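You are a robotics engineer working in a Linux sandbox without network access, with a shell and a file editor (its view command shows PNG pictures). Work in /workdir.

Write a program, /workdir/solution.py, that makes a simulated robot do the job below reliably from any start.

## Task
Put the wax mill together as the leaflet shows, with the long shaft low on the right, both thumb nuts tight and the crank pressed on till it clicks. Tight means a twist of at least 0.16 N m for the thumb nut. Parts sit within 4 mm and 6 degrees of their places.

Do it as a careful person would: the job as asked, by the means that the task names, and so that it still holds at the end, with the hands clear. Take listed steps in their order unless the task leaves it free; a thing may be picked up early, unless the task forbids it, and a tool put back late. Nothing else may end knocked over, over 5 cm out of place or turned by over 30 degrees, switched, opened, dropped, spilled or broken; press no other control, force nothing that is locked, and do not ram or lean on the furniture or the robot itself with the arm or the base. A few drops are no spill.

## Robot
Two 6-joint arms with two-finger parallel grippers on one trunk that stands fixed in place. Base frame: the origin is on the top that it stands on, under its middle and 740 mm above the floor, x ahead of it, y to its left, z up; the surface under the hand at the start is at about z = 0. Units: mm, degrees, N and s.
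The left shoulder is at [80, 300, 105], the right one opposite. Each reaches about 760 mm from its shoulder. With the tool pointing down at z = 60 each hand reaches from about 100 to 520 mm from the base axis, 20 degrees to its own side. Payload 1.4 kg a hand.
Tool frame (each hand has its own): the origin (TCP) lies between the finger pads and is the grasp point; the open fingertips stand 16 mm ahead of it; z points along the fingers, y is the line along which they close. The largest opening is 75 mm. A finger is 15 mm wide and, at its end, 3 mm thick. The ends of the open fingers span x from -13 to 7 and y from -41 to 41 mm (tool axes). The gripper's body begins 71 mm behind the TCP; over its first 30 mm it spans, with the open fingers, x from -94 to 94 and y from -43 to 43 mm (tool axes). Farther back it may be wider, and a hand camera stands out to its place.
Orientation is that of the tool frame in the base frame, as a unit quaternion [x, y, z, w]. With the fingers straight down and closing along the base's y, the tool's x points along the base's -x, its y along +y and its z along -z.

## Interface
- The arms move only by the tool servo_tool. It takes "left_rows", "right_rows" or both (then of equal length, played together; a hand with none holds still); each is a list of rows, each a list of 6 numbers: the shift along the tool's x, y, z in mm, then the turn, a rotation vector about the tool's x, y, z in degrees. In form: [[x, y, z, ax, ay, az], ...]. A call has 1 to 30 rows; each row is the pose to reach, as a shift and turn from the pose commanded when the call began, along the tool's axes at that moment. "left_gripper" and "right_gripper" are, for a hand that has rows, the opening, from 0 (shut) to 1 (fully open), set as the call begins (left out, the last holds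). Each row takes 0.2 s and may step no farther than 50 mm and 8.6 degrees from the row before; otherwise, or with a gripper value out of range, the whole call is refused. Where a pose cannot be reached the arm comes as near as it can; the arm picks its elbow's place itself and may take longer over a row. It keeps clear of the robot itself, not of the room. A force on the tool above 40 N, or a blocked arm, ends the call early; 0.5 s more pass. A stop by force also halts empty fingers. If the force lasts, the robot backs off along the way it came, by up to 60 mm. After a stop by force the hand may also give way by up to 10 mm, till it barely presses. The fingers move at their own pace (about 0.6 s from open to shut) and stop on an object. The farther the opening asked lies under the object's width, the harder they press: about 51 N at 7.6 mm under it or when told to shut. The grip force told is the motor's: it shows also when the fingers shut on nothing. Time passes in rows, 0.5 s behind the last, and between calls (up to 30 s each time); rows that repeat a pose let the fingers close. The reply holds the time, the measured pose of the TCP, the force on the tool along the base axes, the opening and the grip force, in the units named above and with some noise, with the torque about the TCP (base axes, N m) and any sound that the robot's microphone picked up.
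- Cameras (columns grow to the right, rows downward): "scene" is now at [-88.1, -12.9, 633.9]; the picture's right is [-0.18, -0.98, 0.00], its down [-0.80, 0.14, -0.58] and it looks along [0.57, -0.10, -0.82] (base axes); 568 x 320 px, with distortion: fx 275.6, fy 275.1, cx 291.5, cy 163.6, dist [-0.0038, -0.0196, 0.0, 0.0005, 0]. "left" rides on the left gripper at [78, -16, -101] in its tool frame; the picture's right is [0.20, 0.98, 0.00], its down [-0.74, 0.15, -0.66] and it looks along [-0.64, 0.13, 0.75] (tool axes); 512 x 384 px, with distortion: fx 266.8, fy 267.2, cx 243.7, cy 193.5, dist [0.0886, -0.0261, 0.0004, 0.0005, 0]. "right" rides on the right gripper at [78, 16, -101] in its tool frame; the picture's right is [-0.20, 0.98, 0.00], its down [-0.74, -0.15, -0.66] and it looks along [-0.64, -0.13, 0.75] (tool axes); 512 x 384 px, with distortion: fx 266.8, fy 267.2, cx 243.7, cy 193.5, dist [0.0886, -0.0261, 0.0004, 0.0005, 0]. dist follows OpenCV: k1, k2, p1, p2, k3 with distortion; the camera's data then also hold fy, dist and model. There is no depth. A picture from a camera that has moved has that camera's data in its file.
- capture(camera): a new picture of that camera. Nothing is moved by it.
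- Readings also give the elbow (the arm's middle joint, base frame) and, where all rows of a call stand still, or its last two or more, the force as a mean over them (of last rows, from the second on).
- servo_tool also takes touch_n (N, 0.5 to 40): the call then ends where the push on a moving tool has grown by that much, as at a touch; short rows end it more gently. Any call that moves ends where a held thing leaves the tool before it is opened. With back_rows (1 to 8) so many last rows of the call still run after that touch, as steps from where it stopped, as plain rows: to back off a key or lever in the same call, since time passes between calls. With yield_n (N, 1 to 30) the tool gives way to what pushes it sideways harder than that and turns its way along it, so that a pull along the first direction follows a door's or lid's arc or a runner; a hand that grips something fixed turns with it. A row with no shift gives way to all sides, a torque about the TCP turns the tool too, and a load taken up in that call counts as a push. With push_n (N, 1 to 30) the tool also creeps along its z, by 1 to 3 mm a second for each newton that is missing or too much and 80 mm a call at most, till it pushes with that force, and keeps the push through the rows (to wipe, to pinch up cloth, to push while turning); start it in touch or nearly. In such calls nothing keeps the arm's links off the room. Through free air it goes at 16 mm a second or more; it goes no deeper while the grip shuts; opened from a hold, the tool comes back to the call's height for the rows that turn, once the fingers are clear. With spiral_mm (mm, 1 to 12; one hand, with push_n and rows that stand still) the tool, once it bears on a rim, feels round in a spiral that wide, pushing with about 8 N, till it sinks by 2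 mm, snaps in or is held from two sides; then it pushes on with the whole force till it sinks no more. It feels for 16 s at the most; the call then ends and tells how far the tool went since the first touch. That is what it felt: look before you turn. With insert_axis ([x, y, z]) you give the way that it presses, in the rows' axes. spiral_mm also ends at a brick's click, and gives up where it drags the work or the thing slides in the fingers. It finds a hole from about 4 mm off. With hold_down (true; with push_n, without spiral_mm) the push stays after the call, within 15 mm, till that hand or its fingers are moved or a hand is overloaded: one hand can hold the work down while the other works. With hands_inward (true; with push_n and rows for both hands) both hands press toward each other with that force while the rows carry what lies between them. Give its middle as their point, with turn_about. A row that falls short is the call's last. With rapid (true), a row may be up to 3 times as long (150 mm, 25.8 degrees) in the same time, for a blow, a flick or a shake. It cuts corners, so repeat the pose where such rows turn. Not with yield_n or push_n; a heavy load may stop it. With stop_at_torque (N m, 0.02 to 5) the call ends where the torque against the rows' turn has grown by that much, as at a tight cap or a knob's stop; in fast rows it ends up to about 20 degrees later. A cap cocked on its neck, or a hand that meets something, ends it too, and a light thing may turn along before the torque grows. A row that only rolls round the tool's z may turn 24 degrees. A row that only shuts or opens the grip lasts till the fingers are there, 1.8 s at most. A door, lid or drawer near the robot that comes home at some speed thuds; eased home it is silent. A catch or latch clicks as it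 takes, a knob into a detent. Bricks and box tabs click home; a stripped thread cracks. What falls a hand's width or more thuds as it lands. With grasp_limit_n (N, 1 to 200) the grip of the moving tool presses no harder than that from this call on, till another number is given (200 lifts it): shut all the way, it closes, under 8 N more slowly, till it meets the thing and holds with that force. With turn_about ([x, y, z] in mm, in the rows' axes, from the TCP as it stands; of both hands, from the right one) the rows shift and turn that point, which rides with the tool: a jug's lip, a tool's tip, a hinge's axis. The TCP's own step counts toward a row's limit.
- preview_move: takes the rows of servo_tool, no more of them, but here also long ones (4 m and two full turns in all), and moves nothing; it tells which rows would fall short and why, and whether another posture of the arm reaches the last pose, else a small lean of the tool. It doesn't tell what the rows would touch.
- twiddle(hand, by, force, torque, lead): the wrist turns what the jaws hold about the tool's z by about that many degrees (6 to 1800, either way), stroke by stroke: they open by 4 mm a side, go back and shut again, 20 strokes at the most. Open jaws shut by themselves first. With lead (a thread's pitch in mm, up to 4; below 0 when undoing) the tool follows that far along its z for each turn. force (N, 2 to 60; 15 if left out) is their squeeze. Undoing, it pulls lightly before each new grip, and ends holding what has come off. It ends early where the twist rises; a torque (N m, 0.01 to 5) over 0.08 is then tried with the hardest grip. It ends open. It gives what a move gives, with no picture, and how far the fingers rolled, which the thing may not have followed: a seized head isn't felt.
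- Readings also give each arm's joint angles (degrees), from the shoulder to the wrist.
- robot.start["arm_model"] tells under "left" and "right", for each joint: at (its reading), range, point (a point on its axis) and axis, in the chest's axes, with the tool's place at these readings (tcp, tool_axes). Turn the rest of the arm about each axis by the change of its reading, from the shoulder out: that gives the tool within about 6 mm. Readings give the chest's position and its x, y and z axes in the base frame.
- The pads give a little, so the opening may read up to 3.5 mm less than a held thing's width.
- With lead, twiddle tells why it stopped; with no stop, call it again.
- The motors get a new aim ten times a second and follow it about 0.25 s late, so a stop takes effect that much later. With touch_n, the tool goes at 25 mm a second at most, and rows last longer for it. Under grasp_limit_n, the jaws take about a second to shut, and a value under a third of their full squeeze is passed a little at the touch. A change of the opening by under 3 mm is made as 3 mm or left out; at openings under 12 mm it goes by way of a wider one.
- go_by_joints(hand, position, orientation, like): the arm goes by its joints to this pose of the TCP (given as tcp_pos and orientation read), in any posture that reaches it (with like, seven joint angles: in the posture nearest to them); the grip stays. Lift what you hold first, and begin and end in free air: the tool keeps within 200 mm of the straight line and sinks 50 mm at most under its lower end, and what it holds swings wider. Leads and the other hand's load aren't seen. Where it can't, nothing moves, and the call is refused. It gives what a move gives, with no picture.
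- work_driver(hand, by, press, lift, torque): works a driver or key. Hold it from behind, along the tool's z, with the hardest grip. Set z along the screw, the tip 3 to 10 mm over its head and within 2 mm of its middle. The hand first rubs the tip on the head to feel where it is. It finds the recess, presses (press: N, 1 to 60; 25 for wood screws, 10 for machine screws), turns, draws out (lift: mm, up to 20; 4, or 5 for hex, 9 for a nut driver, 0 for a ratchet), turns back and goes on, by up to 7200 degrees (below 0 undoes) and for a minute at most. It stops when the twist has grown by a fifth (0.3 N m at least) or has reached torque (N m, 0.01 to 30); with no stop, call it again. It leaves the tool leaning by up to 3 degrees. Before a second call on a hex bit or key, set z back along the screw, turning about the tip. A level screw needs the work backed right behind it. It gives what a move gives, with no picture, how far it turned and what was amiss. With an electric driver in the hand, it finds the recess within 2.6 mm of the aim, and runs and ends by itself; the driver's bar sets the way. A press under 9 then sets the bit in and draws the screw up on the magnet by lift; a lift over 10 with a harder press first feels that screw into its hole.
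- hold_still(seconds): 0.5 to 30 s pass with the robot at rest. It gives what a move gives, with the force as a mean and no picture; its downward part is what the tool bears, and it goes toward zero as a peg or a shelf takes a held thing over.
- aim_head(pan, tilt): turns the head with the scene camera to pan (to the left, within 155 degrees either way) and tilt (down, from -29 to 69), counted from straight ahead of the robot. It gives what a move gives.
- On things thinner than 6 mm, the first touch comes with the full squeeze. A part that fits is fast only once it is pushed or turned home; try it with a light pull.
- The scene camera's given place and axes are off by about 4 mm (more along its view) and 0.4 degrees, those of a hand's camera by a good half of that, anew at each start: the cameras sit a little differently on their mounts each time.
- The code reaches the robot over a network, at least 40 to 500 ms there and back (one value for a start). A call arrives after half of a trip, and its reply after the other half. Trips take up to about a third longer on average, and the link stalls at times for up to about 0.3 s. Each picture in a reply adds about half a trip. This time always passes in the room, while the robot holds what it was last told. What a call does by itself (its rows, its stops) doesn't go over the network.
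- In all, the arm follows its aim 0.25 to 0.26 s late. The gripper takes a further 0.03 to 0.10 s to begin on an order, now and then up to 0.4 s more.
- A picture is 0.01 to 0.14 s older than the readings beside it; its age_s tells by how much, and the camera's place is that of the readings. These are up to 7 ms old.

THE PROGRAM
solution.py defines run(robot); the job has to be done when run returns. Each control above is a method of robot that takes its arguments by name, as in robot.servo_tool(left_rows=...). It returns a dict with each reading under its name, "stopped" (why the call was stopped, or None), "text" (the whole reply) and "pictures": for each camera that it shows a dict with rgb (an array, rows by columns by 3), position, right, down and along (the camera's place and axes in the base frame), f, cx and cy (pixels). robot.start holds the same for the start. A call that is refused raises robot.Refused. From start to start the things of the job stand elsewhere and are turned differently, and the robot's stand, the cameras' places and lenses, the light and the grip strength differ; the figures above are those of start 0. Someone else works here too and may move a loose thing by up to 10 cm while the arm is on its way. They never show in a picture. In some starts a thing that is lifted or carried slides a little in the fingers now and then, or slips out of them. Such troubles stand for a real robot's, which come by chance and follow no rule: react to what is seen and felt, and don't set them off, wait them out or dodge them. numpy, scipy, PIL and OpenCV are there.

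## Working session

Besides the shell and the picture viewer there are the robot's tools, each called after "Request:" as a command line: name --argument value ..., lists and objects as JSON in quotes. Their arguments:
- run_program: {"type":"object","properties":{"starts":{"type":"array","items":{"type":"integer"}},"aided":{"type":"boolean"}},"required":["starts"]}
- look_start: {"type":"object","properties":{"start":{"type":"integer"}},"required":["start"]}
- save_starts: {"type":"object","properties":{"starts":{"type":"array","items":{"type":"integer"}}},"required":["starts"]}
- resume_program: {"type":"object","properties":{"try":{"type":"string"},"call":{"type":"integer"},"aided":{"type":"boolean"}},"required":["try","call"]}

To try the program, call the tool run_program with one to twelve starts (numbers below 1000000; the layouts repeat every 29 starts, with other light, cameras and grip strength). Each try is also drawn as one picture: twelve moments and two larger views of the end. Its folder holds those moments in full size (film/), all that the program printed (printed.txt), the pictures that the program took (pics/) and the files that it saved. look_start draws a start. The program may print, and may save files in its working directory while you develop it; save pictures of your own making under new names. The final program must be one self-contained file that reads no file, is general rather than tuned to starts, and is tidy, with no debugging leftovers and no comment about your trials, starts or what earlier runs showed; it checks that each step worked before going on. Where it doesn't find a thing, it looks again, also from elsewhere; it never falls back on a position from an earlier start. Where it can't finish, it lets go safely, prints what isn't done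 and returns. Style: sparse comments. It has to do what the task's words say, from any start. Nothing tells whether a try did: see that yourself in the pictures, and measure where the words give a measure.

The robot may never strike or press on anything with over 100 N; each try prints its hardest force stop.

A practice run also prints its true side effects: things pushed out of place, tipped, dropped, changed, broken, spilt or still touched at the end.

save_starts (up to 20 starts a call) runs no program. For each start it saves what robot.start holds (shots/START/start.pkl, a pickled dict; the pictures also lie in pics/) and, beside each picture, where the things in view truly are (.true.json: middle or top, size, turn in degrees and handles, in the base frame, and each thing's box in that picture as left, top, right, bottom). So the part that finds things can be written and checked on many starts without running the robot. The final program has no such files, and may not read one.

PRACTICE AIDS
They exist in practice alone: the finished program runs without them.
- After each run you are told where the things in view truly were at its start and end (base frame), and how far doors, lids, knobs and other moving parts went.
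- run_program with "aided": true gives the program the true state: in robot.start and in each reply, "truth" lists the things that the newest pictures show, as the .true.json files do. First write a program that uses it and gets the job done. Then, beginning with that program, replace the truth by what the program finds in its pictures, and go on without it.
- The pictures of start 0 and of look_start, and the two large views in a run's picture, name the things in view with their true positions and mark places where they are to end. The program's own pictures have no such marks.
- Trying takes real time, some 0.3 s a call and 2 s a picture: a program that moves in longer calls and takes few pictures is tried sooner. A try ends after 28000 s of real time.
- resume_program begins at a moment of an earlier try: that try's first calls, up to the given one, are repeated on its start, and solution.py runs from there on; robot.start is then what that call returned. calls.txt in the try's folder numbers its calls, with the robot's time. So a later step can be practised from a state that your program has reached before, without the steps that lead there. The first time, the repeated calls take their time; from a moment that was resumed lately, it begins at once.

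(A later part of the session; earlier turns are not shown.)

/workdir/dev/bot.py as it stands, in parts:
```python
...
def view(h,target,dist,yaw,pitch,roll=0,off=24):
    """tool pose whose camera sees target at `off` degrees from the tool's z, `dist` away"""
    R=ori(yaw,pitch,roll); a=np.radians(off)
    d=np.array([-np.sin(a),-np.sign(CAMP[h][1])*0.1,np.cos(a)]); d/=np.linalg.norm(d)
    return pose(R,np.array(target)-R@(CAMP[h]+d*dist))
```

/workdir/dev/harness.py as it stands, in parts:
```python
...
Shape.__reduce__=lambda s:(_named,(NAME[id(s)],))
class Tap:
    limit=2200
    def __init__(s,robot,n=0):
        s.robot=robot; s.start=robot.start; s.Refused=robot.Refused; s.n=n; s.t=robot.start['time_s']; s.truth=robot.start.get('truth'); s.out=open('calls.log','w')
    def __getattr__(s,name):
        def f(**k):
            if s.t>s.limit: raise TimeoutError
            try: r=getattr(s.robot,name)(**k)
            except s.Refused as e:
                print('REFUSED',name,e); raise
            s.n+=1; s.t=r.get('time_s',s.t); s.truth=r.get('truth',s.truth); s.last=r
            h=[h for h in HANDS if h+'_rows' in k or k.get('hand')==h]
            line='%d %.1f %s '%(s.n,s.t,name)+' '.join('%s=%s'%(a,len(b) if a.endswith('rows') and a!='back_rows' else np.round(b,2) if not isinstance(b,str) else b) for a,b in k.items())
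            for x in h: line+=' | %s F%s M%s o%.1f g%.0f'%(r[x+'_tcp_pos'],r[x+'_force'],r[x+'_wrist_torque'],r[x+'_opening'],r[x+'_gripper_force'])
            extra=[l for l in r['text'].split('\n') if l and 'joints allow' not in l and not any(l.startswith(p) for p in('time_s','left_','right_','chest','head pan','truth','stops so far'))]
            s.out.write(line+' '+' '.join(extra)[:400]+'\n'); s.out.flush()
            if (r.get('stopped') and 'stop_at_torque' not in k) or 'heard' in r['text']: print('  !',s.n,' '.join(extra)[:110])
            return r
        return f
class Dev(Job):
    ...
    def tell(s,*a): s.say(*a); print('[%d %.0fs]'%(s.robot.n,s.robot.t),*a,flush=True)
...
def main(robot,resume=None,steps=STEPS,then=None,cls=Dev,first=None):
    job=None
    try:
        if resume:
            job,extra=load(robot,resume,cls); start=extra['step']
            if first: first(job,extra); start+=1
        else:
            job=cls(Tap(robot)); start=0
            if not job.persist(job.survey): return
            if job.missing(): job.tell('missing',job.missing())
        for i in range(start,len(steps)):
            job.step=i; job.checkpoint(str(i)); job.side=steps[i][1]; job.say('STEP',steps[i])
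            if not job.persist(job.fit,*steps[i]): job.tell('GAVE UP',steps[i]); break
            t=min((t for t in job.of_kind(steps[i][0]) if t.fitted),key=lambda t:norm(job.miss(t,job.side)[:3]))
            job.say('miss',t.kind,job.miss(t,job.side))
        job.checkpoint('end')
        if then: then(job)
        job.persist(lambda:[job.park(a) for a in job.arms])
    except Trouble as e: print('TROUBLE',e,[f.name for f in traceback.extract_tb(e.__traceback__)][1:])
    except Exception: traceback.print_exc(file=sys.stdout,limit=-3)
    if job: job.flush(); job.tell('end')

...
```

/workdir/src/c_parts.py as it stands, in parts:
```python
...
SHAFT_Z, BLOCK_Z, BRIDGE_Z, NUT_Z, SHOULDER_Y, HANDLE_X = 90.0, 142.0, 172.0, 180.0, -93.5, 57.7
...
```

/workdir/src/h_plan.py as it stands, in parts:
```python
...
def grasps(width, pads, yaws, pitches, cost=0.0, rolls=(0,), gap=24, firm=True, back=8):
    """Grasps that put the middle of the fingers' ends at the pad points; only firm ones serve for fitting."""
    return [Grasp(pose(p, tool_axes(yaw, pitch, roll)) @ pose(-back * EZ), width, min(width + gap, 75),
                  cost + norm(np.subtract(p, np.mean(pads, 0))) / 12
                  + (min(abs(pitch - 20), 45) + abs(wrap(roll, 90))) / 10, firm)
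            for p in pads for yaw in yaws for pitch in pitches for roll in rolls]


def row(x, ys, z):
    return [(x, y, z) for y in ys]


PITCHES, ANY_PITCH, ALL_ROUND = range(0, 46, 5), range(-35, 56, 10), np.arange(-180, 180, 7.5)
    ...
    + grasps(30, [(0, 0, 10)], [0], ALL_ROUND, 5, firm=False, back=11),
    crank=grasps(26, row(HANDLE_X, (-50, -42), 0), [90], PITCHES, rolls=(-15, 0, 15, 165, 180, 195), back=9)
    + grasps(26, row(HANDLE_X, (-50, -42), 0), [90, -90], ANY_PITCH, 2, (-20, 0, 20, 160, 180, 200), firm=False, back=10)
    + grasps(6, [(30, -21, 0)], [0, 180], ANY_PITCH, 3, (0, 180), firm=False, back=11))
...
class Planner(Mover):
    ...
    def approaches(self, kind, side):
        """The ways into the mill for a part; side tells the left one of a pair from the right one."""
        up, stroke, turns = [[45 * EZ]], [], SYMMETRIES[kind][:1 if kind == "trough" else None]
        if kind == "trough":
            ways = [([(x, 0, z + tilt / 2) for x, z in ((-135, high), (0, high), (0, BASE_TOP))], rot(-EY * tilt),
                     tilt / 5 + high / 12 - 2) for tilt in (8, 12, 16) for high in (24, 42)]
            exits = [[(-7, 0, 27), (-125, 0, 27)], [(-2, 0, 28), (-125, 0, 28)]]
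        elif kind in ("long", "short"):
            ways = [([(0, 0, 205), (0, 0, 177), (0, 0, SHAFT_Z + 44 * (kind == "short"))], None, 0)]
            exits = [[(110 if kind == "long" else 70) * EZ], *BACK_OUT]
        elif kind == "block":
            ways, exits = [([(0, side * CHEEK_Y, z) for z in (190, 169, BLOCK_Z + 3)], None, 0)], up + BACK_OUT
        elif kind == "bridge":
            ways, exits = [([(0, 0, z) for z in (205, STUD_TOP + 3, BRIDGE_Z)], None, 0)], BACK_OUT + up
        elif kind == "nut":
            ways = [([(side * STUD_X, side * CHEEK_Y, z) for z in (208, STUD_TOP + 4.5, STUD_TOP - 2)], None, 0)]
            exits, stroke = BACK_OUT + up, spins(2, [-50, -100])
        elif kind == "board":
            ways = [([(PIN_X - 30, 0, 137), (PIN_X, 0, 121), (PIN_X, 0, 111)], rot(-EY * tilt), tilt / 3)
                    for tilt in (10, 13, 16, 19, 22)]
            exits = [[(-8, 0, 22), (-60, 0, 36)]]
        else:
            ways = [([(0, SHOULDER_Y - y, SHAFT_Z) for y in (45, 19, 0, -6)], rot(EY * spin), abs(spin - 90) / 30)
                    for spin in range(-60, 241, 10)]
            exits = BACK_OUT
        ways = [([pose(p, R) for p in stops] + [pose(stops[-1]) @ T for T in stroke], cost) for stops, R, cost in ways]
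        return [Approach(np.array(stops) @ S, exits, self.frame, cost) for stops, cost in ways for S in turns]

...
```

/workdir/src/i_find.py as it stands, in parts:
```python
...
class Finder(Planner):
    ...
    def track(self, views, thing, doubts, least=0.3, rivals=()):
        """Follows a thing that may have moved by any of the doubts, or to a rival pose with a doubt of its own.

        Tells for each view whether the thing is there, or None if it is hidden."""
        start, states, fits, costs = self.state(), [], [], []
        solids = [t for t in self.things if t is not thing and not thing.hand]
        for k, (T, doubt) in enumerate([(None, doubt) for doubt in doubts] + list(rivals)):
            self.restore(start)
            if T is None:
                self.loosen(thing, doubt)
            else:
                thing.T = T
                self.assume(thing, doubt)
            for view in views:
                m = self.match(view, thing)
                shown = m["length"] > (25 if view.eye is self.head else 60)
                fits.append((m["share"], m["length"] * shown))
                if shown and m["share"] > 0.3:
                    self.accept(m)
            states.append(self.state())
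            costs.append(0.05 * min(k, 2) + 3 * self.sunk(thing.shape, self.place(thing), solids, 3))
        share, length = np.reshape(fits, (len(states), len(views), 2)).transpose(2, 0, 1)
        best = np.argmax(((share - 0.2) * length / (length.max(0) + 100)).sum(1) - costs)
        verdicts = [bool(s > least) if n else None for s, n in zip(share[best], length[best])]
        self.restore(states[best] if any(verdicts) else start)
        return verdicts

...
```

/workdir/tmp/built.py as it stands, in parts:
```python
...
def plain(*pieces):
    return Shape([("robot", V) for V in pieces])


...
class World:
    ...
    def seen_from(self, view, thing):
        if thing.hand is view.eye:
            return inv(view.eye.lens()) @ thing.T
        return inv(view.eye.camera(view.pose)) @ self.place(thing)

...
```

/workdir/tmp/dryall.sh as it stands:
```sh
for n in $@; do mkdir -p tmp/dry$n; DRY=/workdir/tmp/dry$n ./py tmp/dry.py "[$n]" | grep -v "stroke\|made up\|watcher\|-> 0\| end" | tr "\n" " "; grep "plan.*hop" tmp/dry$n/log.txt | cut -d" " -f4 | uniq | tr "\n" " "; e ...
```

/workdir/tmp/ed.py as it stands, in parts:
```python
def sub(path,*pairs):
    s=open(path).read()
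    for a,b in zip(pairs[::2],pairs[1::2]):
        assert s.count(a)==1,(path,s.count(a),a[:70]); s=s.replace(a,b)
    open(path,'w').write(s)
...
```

View /workdir/tmp/a.png

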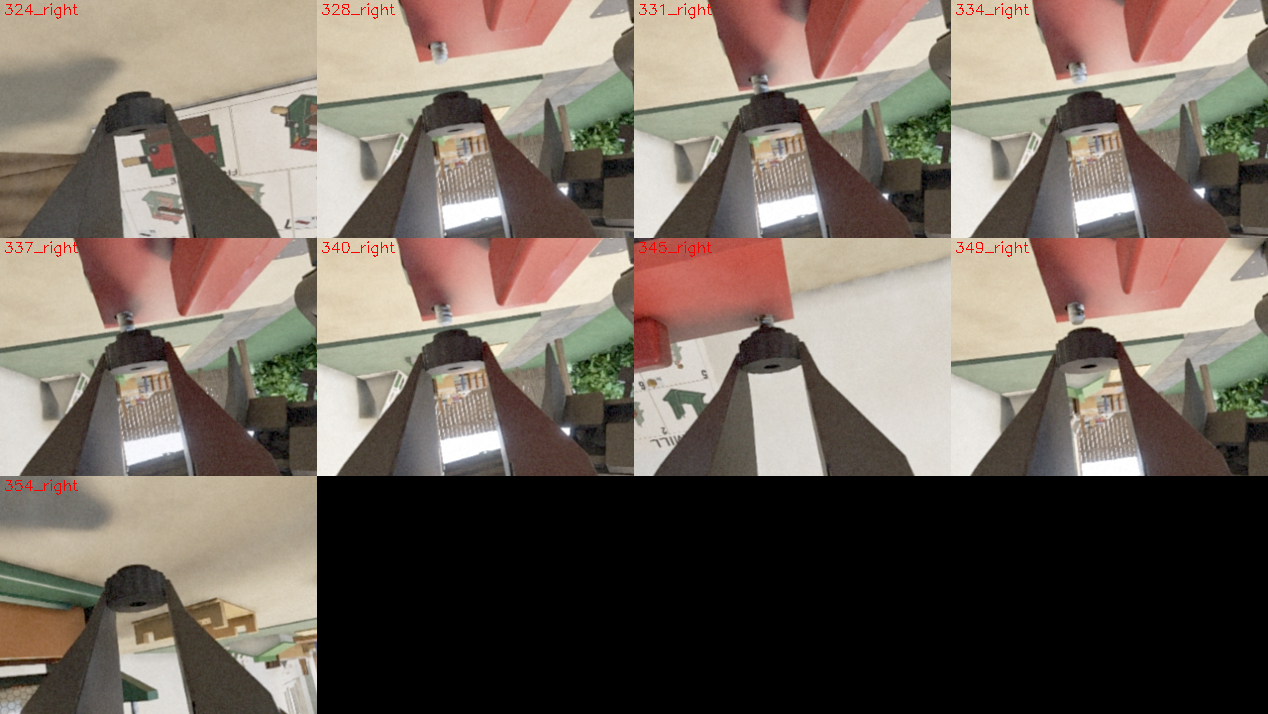

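```bash
cd /workdir; cat > tmp/e.py <<'E'
from ed import *
sub('src/h_plan.py','''    crank=grasps(26, row(HANDLE_X, (-50, -42), 0), [90], PITCHES, rolls=(-15, 0, 15, 165, 180, 195), back=9)
''','''    crank=grasps(26, row(HANDLE_X, (-50, -42), 0), [90], (45, 50, 55), -3, (-15, 0, 15, 165, 180, 195))
''','(45, 19, 0, -6)','(45, 19, 0, -12)')
sub('src/i_find.py','''                fits.append((m["share"], m["length"] * shown))
''','''                whole = view.f[0] * norm(thing.shape.high - thing.shape.low) / norm(self.seen_from(view, thing)[:3, 3])
                fits.append((m["share"], m["length"] * shown, m["length"] > 0.8 * whole))
''','''        share, length = np.reshape(fits, (len(states), len(views), 2)).transpose(2, 0, 1)
''','''        share, length, plain = np.reshape(fits, (len(states), len(views), 3)).transpose(2, 0, 1)
''','''        verdicts = [bool(s > least) if n else None for s, n in zip(share[best], length[best])]
''','''        verdicts = [bool(s > least) if n and (s > least or enough) else None
                    for s, n, enough in zip(share[best], length[best], plain[best])]
''')
sub('dev/harness.py','''            if s.t>s.limit: raise TimeoutError
''','''            if s.t>s.limit or time.time()>STOP_AT: raise TimeoutError
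''','''class Tap:
''','''STOP_AT=float(open('/workdir/tmp/stop_at').read()) if 'DRY' not in os.environ else 1e12
T0=time.time()
class Tap:
''',"""job.tell('end')""","""job.tell('end',time.strftime('%H:%M',time.gmtime(T0)),time.strftime('%H:%M',time.gmtime()),'cpu %.0f'%time.process_time())""")
E
./py tmp/e.py; echo 1e12 > tmp/stop_at; sed -n 1,205p src/d_vision.py
```

```text
from c_parts import *


# ---------------------------------------------------------------- pictures

# Bounds of log(red / green), log(blue / green) and log brightness, each against the table top's.
COLOURS = dict(green=[(-3, -0.15), (-0.7, 0.45), (-3.5, 0.4)],
               copper=[(0.35, 3), (-3, -0.3), (-3.5, 0.4)],
               brass=[(0.08, 0.75), (-3, -0.38), (-3, 0.4)],
               red=[(0.55, 3), (-0.4, 0.6), (-3, 0.4)],
               brown=[(0.13, 0.6), (-0.45, 0.2), (-3, -0.6)],
               iron=[(-0.3, 0.19), (-0.25, 0.6), (-4, -0.75)],
               steel=[(-0.3, 0.08), (0.04, 0.6), (-1.2, 1)],
               wood=[(-0.02, 0.45), (-0.8, -0.09), (-1.6, 0.6)])
SOFTNESS = np.array([0.03, 0.04, 0.1], np.float32)
PALLOR = np.array([2.2, 2.2, 1], np.float32)
SURE_COLOURS = ("green", "copper", "brass", "red", "brown", "iron")


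def likeness(tint, material):
    low, high = np.array(COLOURS[material], np.float32).T
    room = (np.minimum(tint - low, high - tint) / SOFTNESS).min(-1)
    return 0.5 + 0.5 * np.tanh(room / 2)


class View:
    """One picture with its lens; poses given to it are in the camera's frame."""

    def __init__(self, picture):
        self.rgb = np.asarray(picture["rgb"], np.float32)
        self.size = np.array(self.rgb.shape[1::-1])
        self.f = np.array([picture["f"], picture.get("fy", picture["f"])])
        self.centre = np.array([picture["cx"], picture["cy"]])
        self.dist = np.array(picture.get("dist", np.zeros(5)), float)
        axes = np.c_[picture["right"], picture["down"], picture["along"]]
        self.pose = pose(picture["position"], Rotation.from_matrix(axes).as_matrix())
        self.tone = cv2.GaussianBlur(np.sqrt(self.rgb + 6) * 16, (0, 0), 0.6)
        mix = np.array([[1, -1, 0], [0, -1, 1], [1 / 3, 1 / 3, 1 / 3]], np.float32)
        self.tint = cv2.transform(np.log(cv2.GaussianBlur(self.rgb, (0, 0), 0.7) + 3), mix)

    def project(self, X):
        xy = X[..., :2] / np.maximum(X[..., 2:], 1.0)
        r = np.minimum((xy ** 2).sum(-1, keepdims=True), 2.2)
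        k1, k2, p1, p2, k3 = self.dist
        cross = 2 * xy[..., :1] * xy[..., 1:]
        xy = xy * (1 + r * (k1 + r * (k2 + r * k3))) + cross * [p1, p2] + (r + 2 * xy ** 2) * [p2, p1]
        return xy * self.f + self.centre

    def rays(self, uv):
        K = np.array([[self.f[0], 0, self.centre[0]], [0, self.f[1], self.centre[1]], [0, 0, 1]])
        xy = cv2.undistortPoints(np.asarray(uv, float).reshape(-1, 1, 2), K, self.dist)[:, 0]
        return np.c_[xy, np.ones(len(xy))]

    def inside(self, uv, margin=0):
        return ((uv >= margin) & (uv <= self.size - 1 - margin)).all(-1)

    def may_show(self, shape, T):
        X = apply(T, box(*zip(shape.low, shape.high)))
        slack = X[:, 2:] * (self.size / 2 + 40) / self.f
        return not ((X[:, :2] > slack).all(0) | (X[:, :2] < -slack).all(0)).any() and X[:, 2].max() > 0

    def mask(self, bodies, materials=()):
        """Zero where none of the bodies is; else one, or the number of the listed material."""
        M = np.zeros(self.rgb.shape[:2], np.uint8)
        for shape, T in bodies:
            X = apply(T, shape.corners)
            uv, first = np.int32(np.round(np.clip(self.project(X), -2000, 2000) * 8)), 0
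            for name, V in shape.pieces:
                own = slice(first, first + len(V))
                first += len(V)
                if X[own, 2].min() > 5 and (name in materials or not materials):
                    value = materials.index(name) + 1 if materials else 1
                    cv2.fillConvexPoly(M, cv2.convexHull(uv[own]), value, shift=3)
        return M

    @staticmethod
    def cast(bodies, D):
        """Depth, surface number, material and plane of what each ray meets first."""
        depth, surface = np.full(len(D), np.inf), np.full(len(D), -1)
        material, plane = np.full(len(D), "", "U8"), np.zeros((len(D), 4))
        for k, (shape, T) in enumerate(bodies):
            t, face = shape.cast(inv(T)[:3, 3], D @ T[:3, :3])
            hit = t < depth
            face = face[hit]
            depth[hit], surface[hit] = t[hit], shape.group[face] + 1000 * k
            material[hit], plane[hit] = shape.material[face], shape.planes[face] @ inv(T)
        return depth, surface, material, plane

    def outline(self, shape, T, others=(), step=4.0, skip=()):
        """Points on the shape's visible edges, with the materials on both sides of each."""
        i, j, f, g, sharp = shape.edges.T
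        front = shape.planes @ inv(T)[:, 3] > 0
        C = apply(T, shape.corners)
        use = (front[f] != front[g]) | (front[f] & (sharp > 0))
        use = np.flatnonzero(use & (np.minimum(C[i, 2], C[j, 2]) > 10) & ~np.isin(shape.material[f], skip))
        length = np.minimum(norm(self.project(C[i[use]]) - self.project(C[j[use]]), axis=1), 600)
        count = np.diff(np.r_[0, np.floor(np.cumsum(length) / step)]).astype(int)
        edge = np.repeat(use, count)
        t = np.concatenate([(np.arange(n) + 0.5) / max(n, 1) for n in count] + [[]])[:, None]
        X = C[i[edge]] * (1 - t) + C[j[edge]] * t
        uv = self.project(X)
        n = (self.project(X + 0.01 * (C[j[edge]] - C[i[edge]])) - uv)[:, ::-1] * [1, -1]
        n /= norm(n, axis=1, keepdims=True) + 1e-12
        ok = self.inside(uv, 4)
        edge, t, X, uv, n = edge[ok], t[ok], X[ok], uv[ok], n[ok]
        if not len(X):
            return None
        D = X / X[:, 2:]
        side = np.c_[n / self.f, np.zeros(len(n))]
        rays = np.vstack([D + s * side for s in (0, -0.4, 0.4, -2.2, 2.2)])
        depth, surface, material, plane = (a.reshape(5, len(X), *a.shape[1:])
                                           for a in self.cast([(shape, T), *others], rays))
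        ring = sharp[edge] == 2
        own = (surface[1:3] >= 0) & (surface[1:3] < 1000)
        crease = (plane[1, :, :3] * plane[2, :, :3]).sum(1) < 0.95
        differ = crease | (np.abs(plane[1, :, 3] - plane[2, :, 3]) > 8) | (material[1] != material[2])
        ok = (depth[0] > X[:, 2] - 0.7) & own.any(0) & (differ | ring)
        ok &= (depth[1:3].min(0) > X[:, 2] - 6) & (np.abs(depth[1:3] - X[:, 2]).min(0) < 8)
        ok &= (material[1] == material[3]) & (material[2] == material[4])
        lone = (surface[1] == surface[3]) & (surface[2] == surface[4])
        ok &= lone | (material[1] != material[2])
        if ok.sum() < 6:
            return None
        return dict(X=apply(inv(T), X[ok]), uv=uv[ok], n=n[ok], sides=material[1:3, ok], edge=edge[ok], t=t[ok],
                    weight=np.where(lone[ok], 1.0, 0.4))

    def sample(self, image, uv):
        uv = uv.astype(np.float32)
        return cv2.remap(image, uv[..., 0], uv[..., 1], cv2.INTER_LINEAR, borderMode=cv2.BORDER_REPLICATE)

    def peaks(self, e, reach, count=6):
        """The places across each edge point that look most like that edge, and how much they do."""
        s = np.arange(-2 * reach - 5, 2 * reach + 6) / 2
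        line = e["uv"][:, None] + s[:, None] * e["n"][:, None]
        along = e["n"][:, None, ::-1] * [1, -1]
        tone = sum(self.sample(self.tone, line + k * along) for k in (-1.2, 0, 1.2)) / 3
        step = tone[:, 5:-3] - tone[:, 3:-5]
        grey = step.mean(2, keepdims=True)
        S = np.sqrt(grey[..., 0] ** 2 + 2 * ((step - grey) ** 2).sum(2))
        worth = S ** 2 / (S ** 2 + 20)
        tint = self.sample(self.tint, line)
        for material in SURE_COLOURS:
            rows = np.flatnonzero((e["sides"] == material).any(0))
            if len(rows):
                p = likeness(tint[rows], material)
                pale = np.maximum(p, likeness(tint[rows] * PALLOR, material))
                a, b = (e["sides"][k, rows, None] == material for k in (0, 1))
                lighter = (tint[rows, 8:, 2] - tint[rows, :-8, 2]) * (material == "iron")
                fits = np.where(a, pale[:, :-8], 1 - 0.75 * p[:, :-8] * (lighter > -0.35))
                fits *= np.where(b, pale[:, 8:], 1 - 0.75 * p[:, 8:] * (lighter < 0.35))
                fits = np.where(a & b, np.maximum(fits, 0.6 * np.maximum(p[:, :-8], p[:, 8:])), fits)
                worth[rows] *= 0.1 + 0.9 * fits
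        a, b, c = S[:, :-2], S[:, 1:-1], S[:, 2:]
        worth = np.where((b >= a) & (b > c) & self.inside(line[:, 5:-5], 1), worth[:, 1:-1], 0)
        place = s[5:-5] + np.clip(0.25 * (a - c) / np.minimum(a - 2 * b + c, -1e-6), -0.25, 0.25)
        best = np.argsort(-worth * (1 + 0.002 * b), 1)[:, :count]
        return np.take_along_axis(place, best, 1), np.take_along_axis(worth, best, 1)

    def slopes(self, e, T):
        """Pixels that each edge point moves across its edge for a small motion of the shape."""
        X = apply(T, e["X"])
        g = np.stack([((self.project(X + 0.01 * a) - self.project(X)) * e["n"]).sum(1) for a in T[:3, :3].T], 1) * 100
        return np.c_[g, np.cross(e["X"], g) * np.pi / 180]

    def fit(self, shape, T, cov, others=()):
        """Moves a shape, whose pose is known within cov, onto its edges.

        Returns the motion, its covariance, the share of the edges that was met and their length in pixels."""
        firm, d, doubt = inv(cov), np.zeros(6), cov
        extent = np.ptp(np.clip(self.project(apply(T, shape.corners)), 0, self.size), axis=0).sum()
        step = float(np.clip(extent / 70, 1.5, 6))
        for turn in range(4):
            now = T @ twist(d)
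            e = self.outline(shape, now, others, step)
            if e is None:
                return np.zeros(6), cov, 0.0, 0.0
            J = self.slopes(e, now)
            sigma = np.sqrt(((J @ doubt) * J).sum(1)).max()
            reach = int(np.clip(2.6 * sigma + 3, 4, 60))
            place, worth = self.peaks(e, reach, min(reach // 2 + 2, 9))
            weight = e["weight"] * min(step / 4, 40 / e["weight"].sum())
            moves = np.zeros((1, 6))
            if sigma > 1.5:
                moves = np.random.default_rng(turn).multivariate_normal(np.zeros(6), doubt * 1.3, 3000)
                moves[:300] *= 0.3
                s = np.arange(-reach, reach + 1)
                blur = np.clip(sigma / 5, 1.2, 3.5)
                table = (worth[..., None] * np.exp(-0.5 * ((s - place[..., None]) / blur) ** 2)).max(1)
                index = np.clip(np.rint(moves @ J.T).astype(int) + reach, 0, 2 * reach)
                score = table[np.arange(len(J)), index] @ weight - 0.2 * (((d + moves) @ firm) * (d + moves)).sum(1)
                moves = moves[np.argsort(-score)[:24]]
            for width in np.geomspace(np.clip(sigma / 3, 1.2, 4), 0.7, 9):
                miss = place - (moves @ J.T)[..., None]
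                near = worth * np.exp(-0.5 * (miss / width) ** 2)
                share = near / (near.sum(2, keepdims=True) + 0.2) * (weight / width ** 2)[:, None]
                H = (J.T * share.sum(2)[:, None]) @ J + firm
                pull = (share * miss).sum(2) @ J - (d + moves) @ firm
                moves = moves + np.linalg.solve(H, pull[..., None])[..., 0]
            met = (worth * np.exp(-0.5 * (place - (moves @ J.T)[..., None]) ** 2 / 1.2)).max(2)
            best = np.argmax(met @ weight - 0.2 * (((d + moves) @ firm) * (d + moves)).sum(1))
            d = untwist(twist(d) @ twist(moves[best]))
            doubt = 2 * inv(H[best]) + 0.01 * cov
            if turn and np.abs(J @ moves[best]).max() < 1:
                break
        return d, inv(H[best]), met[best] @ weight / weight.sum(), len(J) * step
```

```bash
cd /workdir; (bash tmp/dryall.sh 0 1 2 3 4 5 6 7 8 9 > tmp/d1.txt 2>&1 &  bash tmp/dryall.sh 10 11 12 13 14 15 16 17 18 19 > tmp/d2.txt 2>&1; wait); cat tmp/d1.txt tmp/d2.txt | cut -c1-220; for n in $(seq 0 19); do echo $n $(grep "plan crank" tmp/dry$n/log.txt | tail -1 | cut -d' ' -f5-) $(grep -c " wind " tmp/dry$n/log.txt) $(tail -1 tmp/dry$n/log.txt | cut -d' ' -f1,2); done
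```

```text
start 0 27 s 
start 1 41 s trough nut crank 
start 2 32 s nut crank 
start 3 43 s trough block crank 
start 4 33 s nut crank 
start 5 25 s block 
start 6 27 s block crank 
start 7 28 s block crank 
start 8 46 s trough block nut 
start 9 36 s board crank 
start 10 30 s block crank 
start 11 47 s trough long block crank 
start 12 45 s trough long block 
start 13 21 s 
start 14 33 s block nut 
start 15 38 s trough nut 
start 16 23 s nut crank 
start 17 26 s block 
start 18 41 s block nut 
start 19 42 s trough nut board 
0 right w 26 pad [ 57.7 -43.1 1.1] z [0.0, 0.71, -0.71] final c3.3 1 [316 444s]
1 right w 26 pad [ 57.7 -43.1 1.1] z [0.0, 0.71, -0.71] final c3.3 1 [352 501s]
2 right w 26 pad [ 57.7 -43.1 1.1] z [0.0, 0.71, -0.71] final c3.0 1 [349 507s]
3 right w 26 pad [ 57.7 -43.1 1.1] z [0.0, 0.71, -0.71] final c3.3 1 [349 494s]
4 right w 26 pad [ 57.7 -43.1 1.1] z [0.0, 0.71, -0.71] final c3.3 1 [352 497s]
5 right w 26 pad [ 57.7 -43.1 1.1] z [0.0, 0.71, -0.71] final c3.0 1 [336 483s]
6 right w 26 pad [ 57.7 -43.1 1.1] z [0.0, 0.71, -0.71] final c3.0 1 [338 497s]
7 right w 26 pad [ 57.7 -43.1 1.1] z [0.0, 0.71, -0.71] final c3.0 1 [349 510s]
8 right w 26 pad [ 57.7 -43.1 1.1] z [0.0, 0.71, -0.71] final c3.0 1 [358 529s]
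9 right w 26 pad [ 57.7 -43.1 1.1] z [0.0, 0.71, -0.71] final c3.3 1 [340 484s]
10 right w 26 pad [ 57.7 -43.1 1.1] z [0.0, 0.71, -0.71] final c3.0 1 [349 508s]
11 right w 26 pad [ 57.7 -43.1 1.1] z [0.0, 0.71, -0.71] final c2.3 1 [369 543s]
12 right w 26 pad [ 57.7 -43.1 1. ] z [0.0, 0.77, -0.64] final c2.0 1 [355 523s]
13 right w 26 pad [ 57.7 -43.1 1.1] z [0.0, 0.71, -0.71] final c3.3 1 [318 449s]
14 right w 26 pad [ 57.7 -43.1 1.1] z [0.0, 0.71, -0.71] final c2.7 1 [347 499s]
15 right w 26 pad [ 57.7 -43.1 1.1] z [0.0, 0.71, -0.71] final c3.0 1 [349 495s]
16 right w 26 pad [ 57.7 -43.1 1.1] z [0.0, 0.71, -0.71] final c3.0 1 [339 489s]
17 right w 26 pad [ 57.7 -43.1 1.1] z [0.0, 0.71, -0.71] final c3.0 1 [335 482s]
18 right w 26 pad [ 57.7 -43.1 1.1] z [0.0, 0.71, -0.71] final c3.0 1 [348 493s]
19 right w 26 pad [ 57.7 -43.1 1.1] z [0.0, 0.71, -0.71] final c3.3 1 [361 503s]
```

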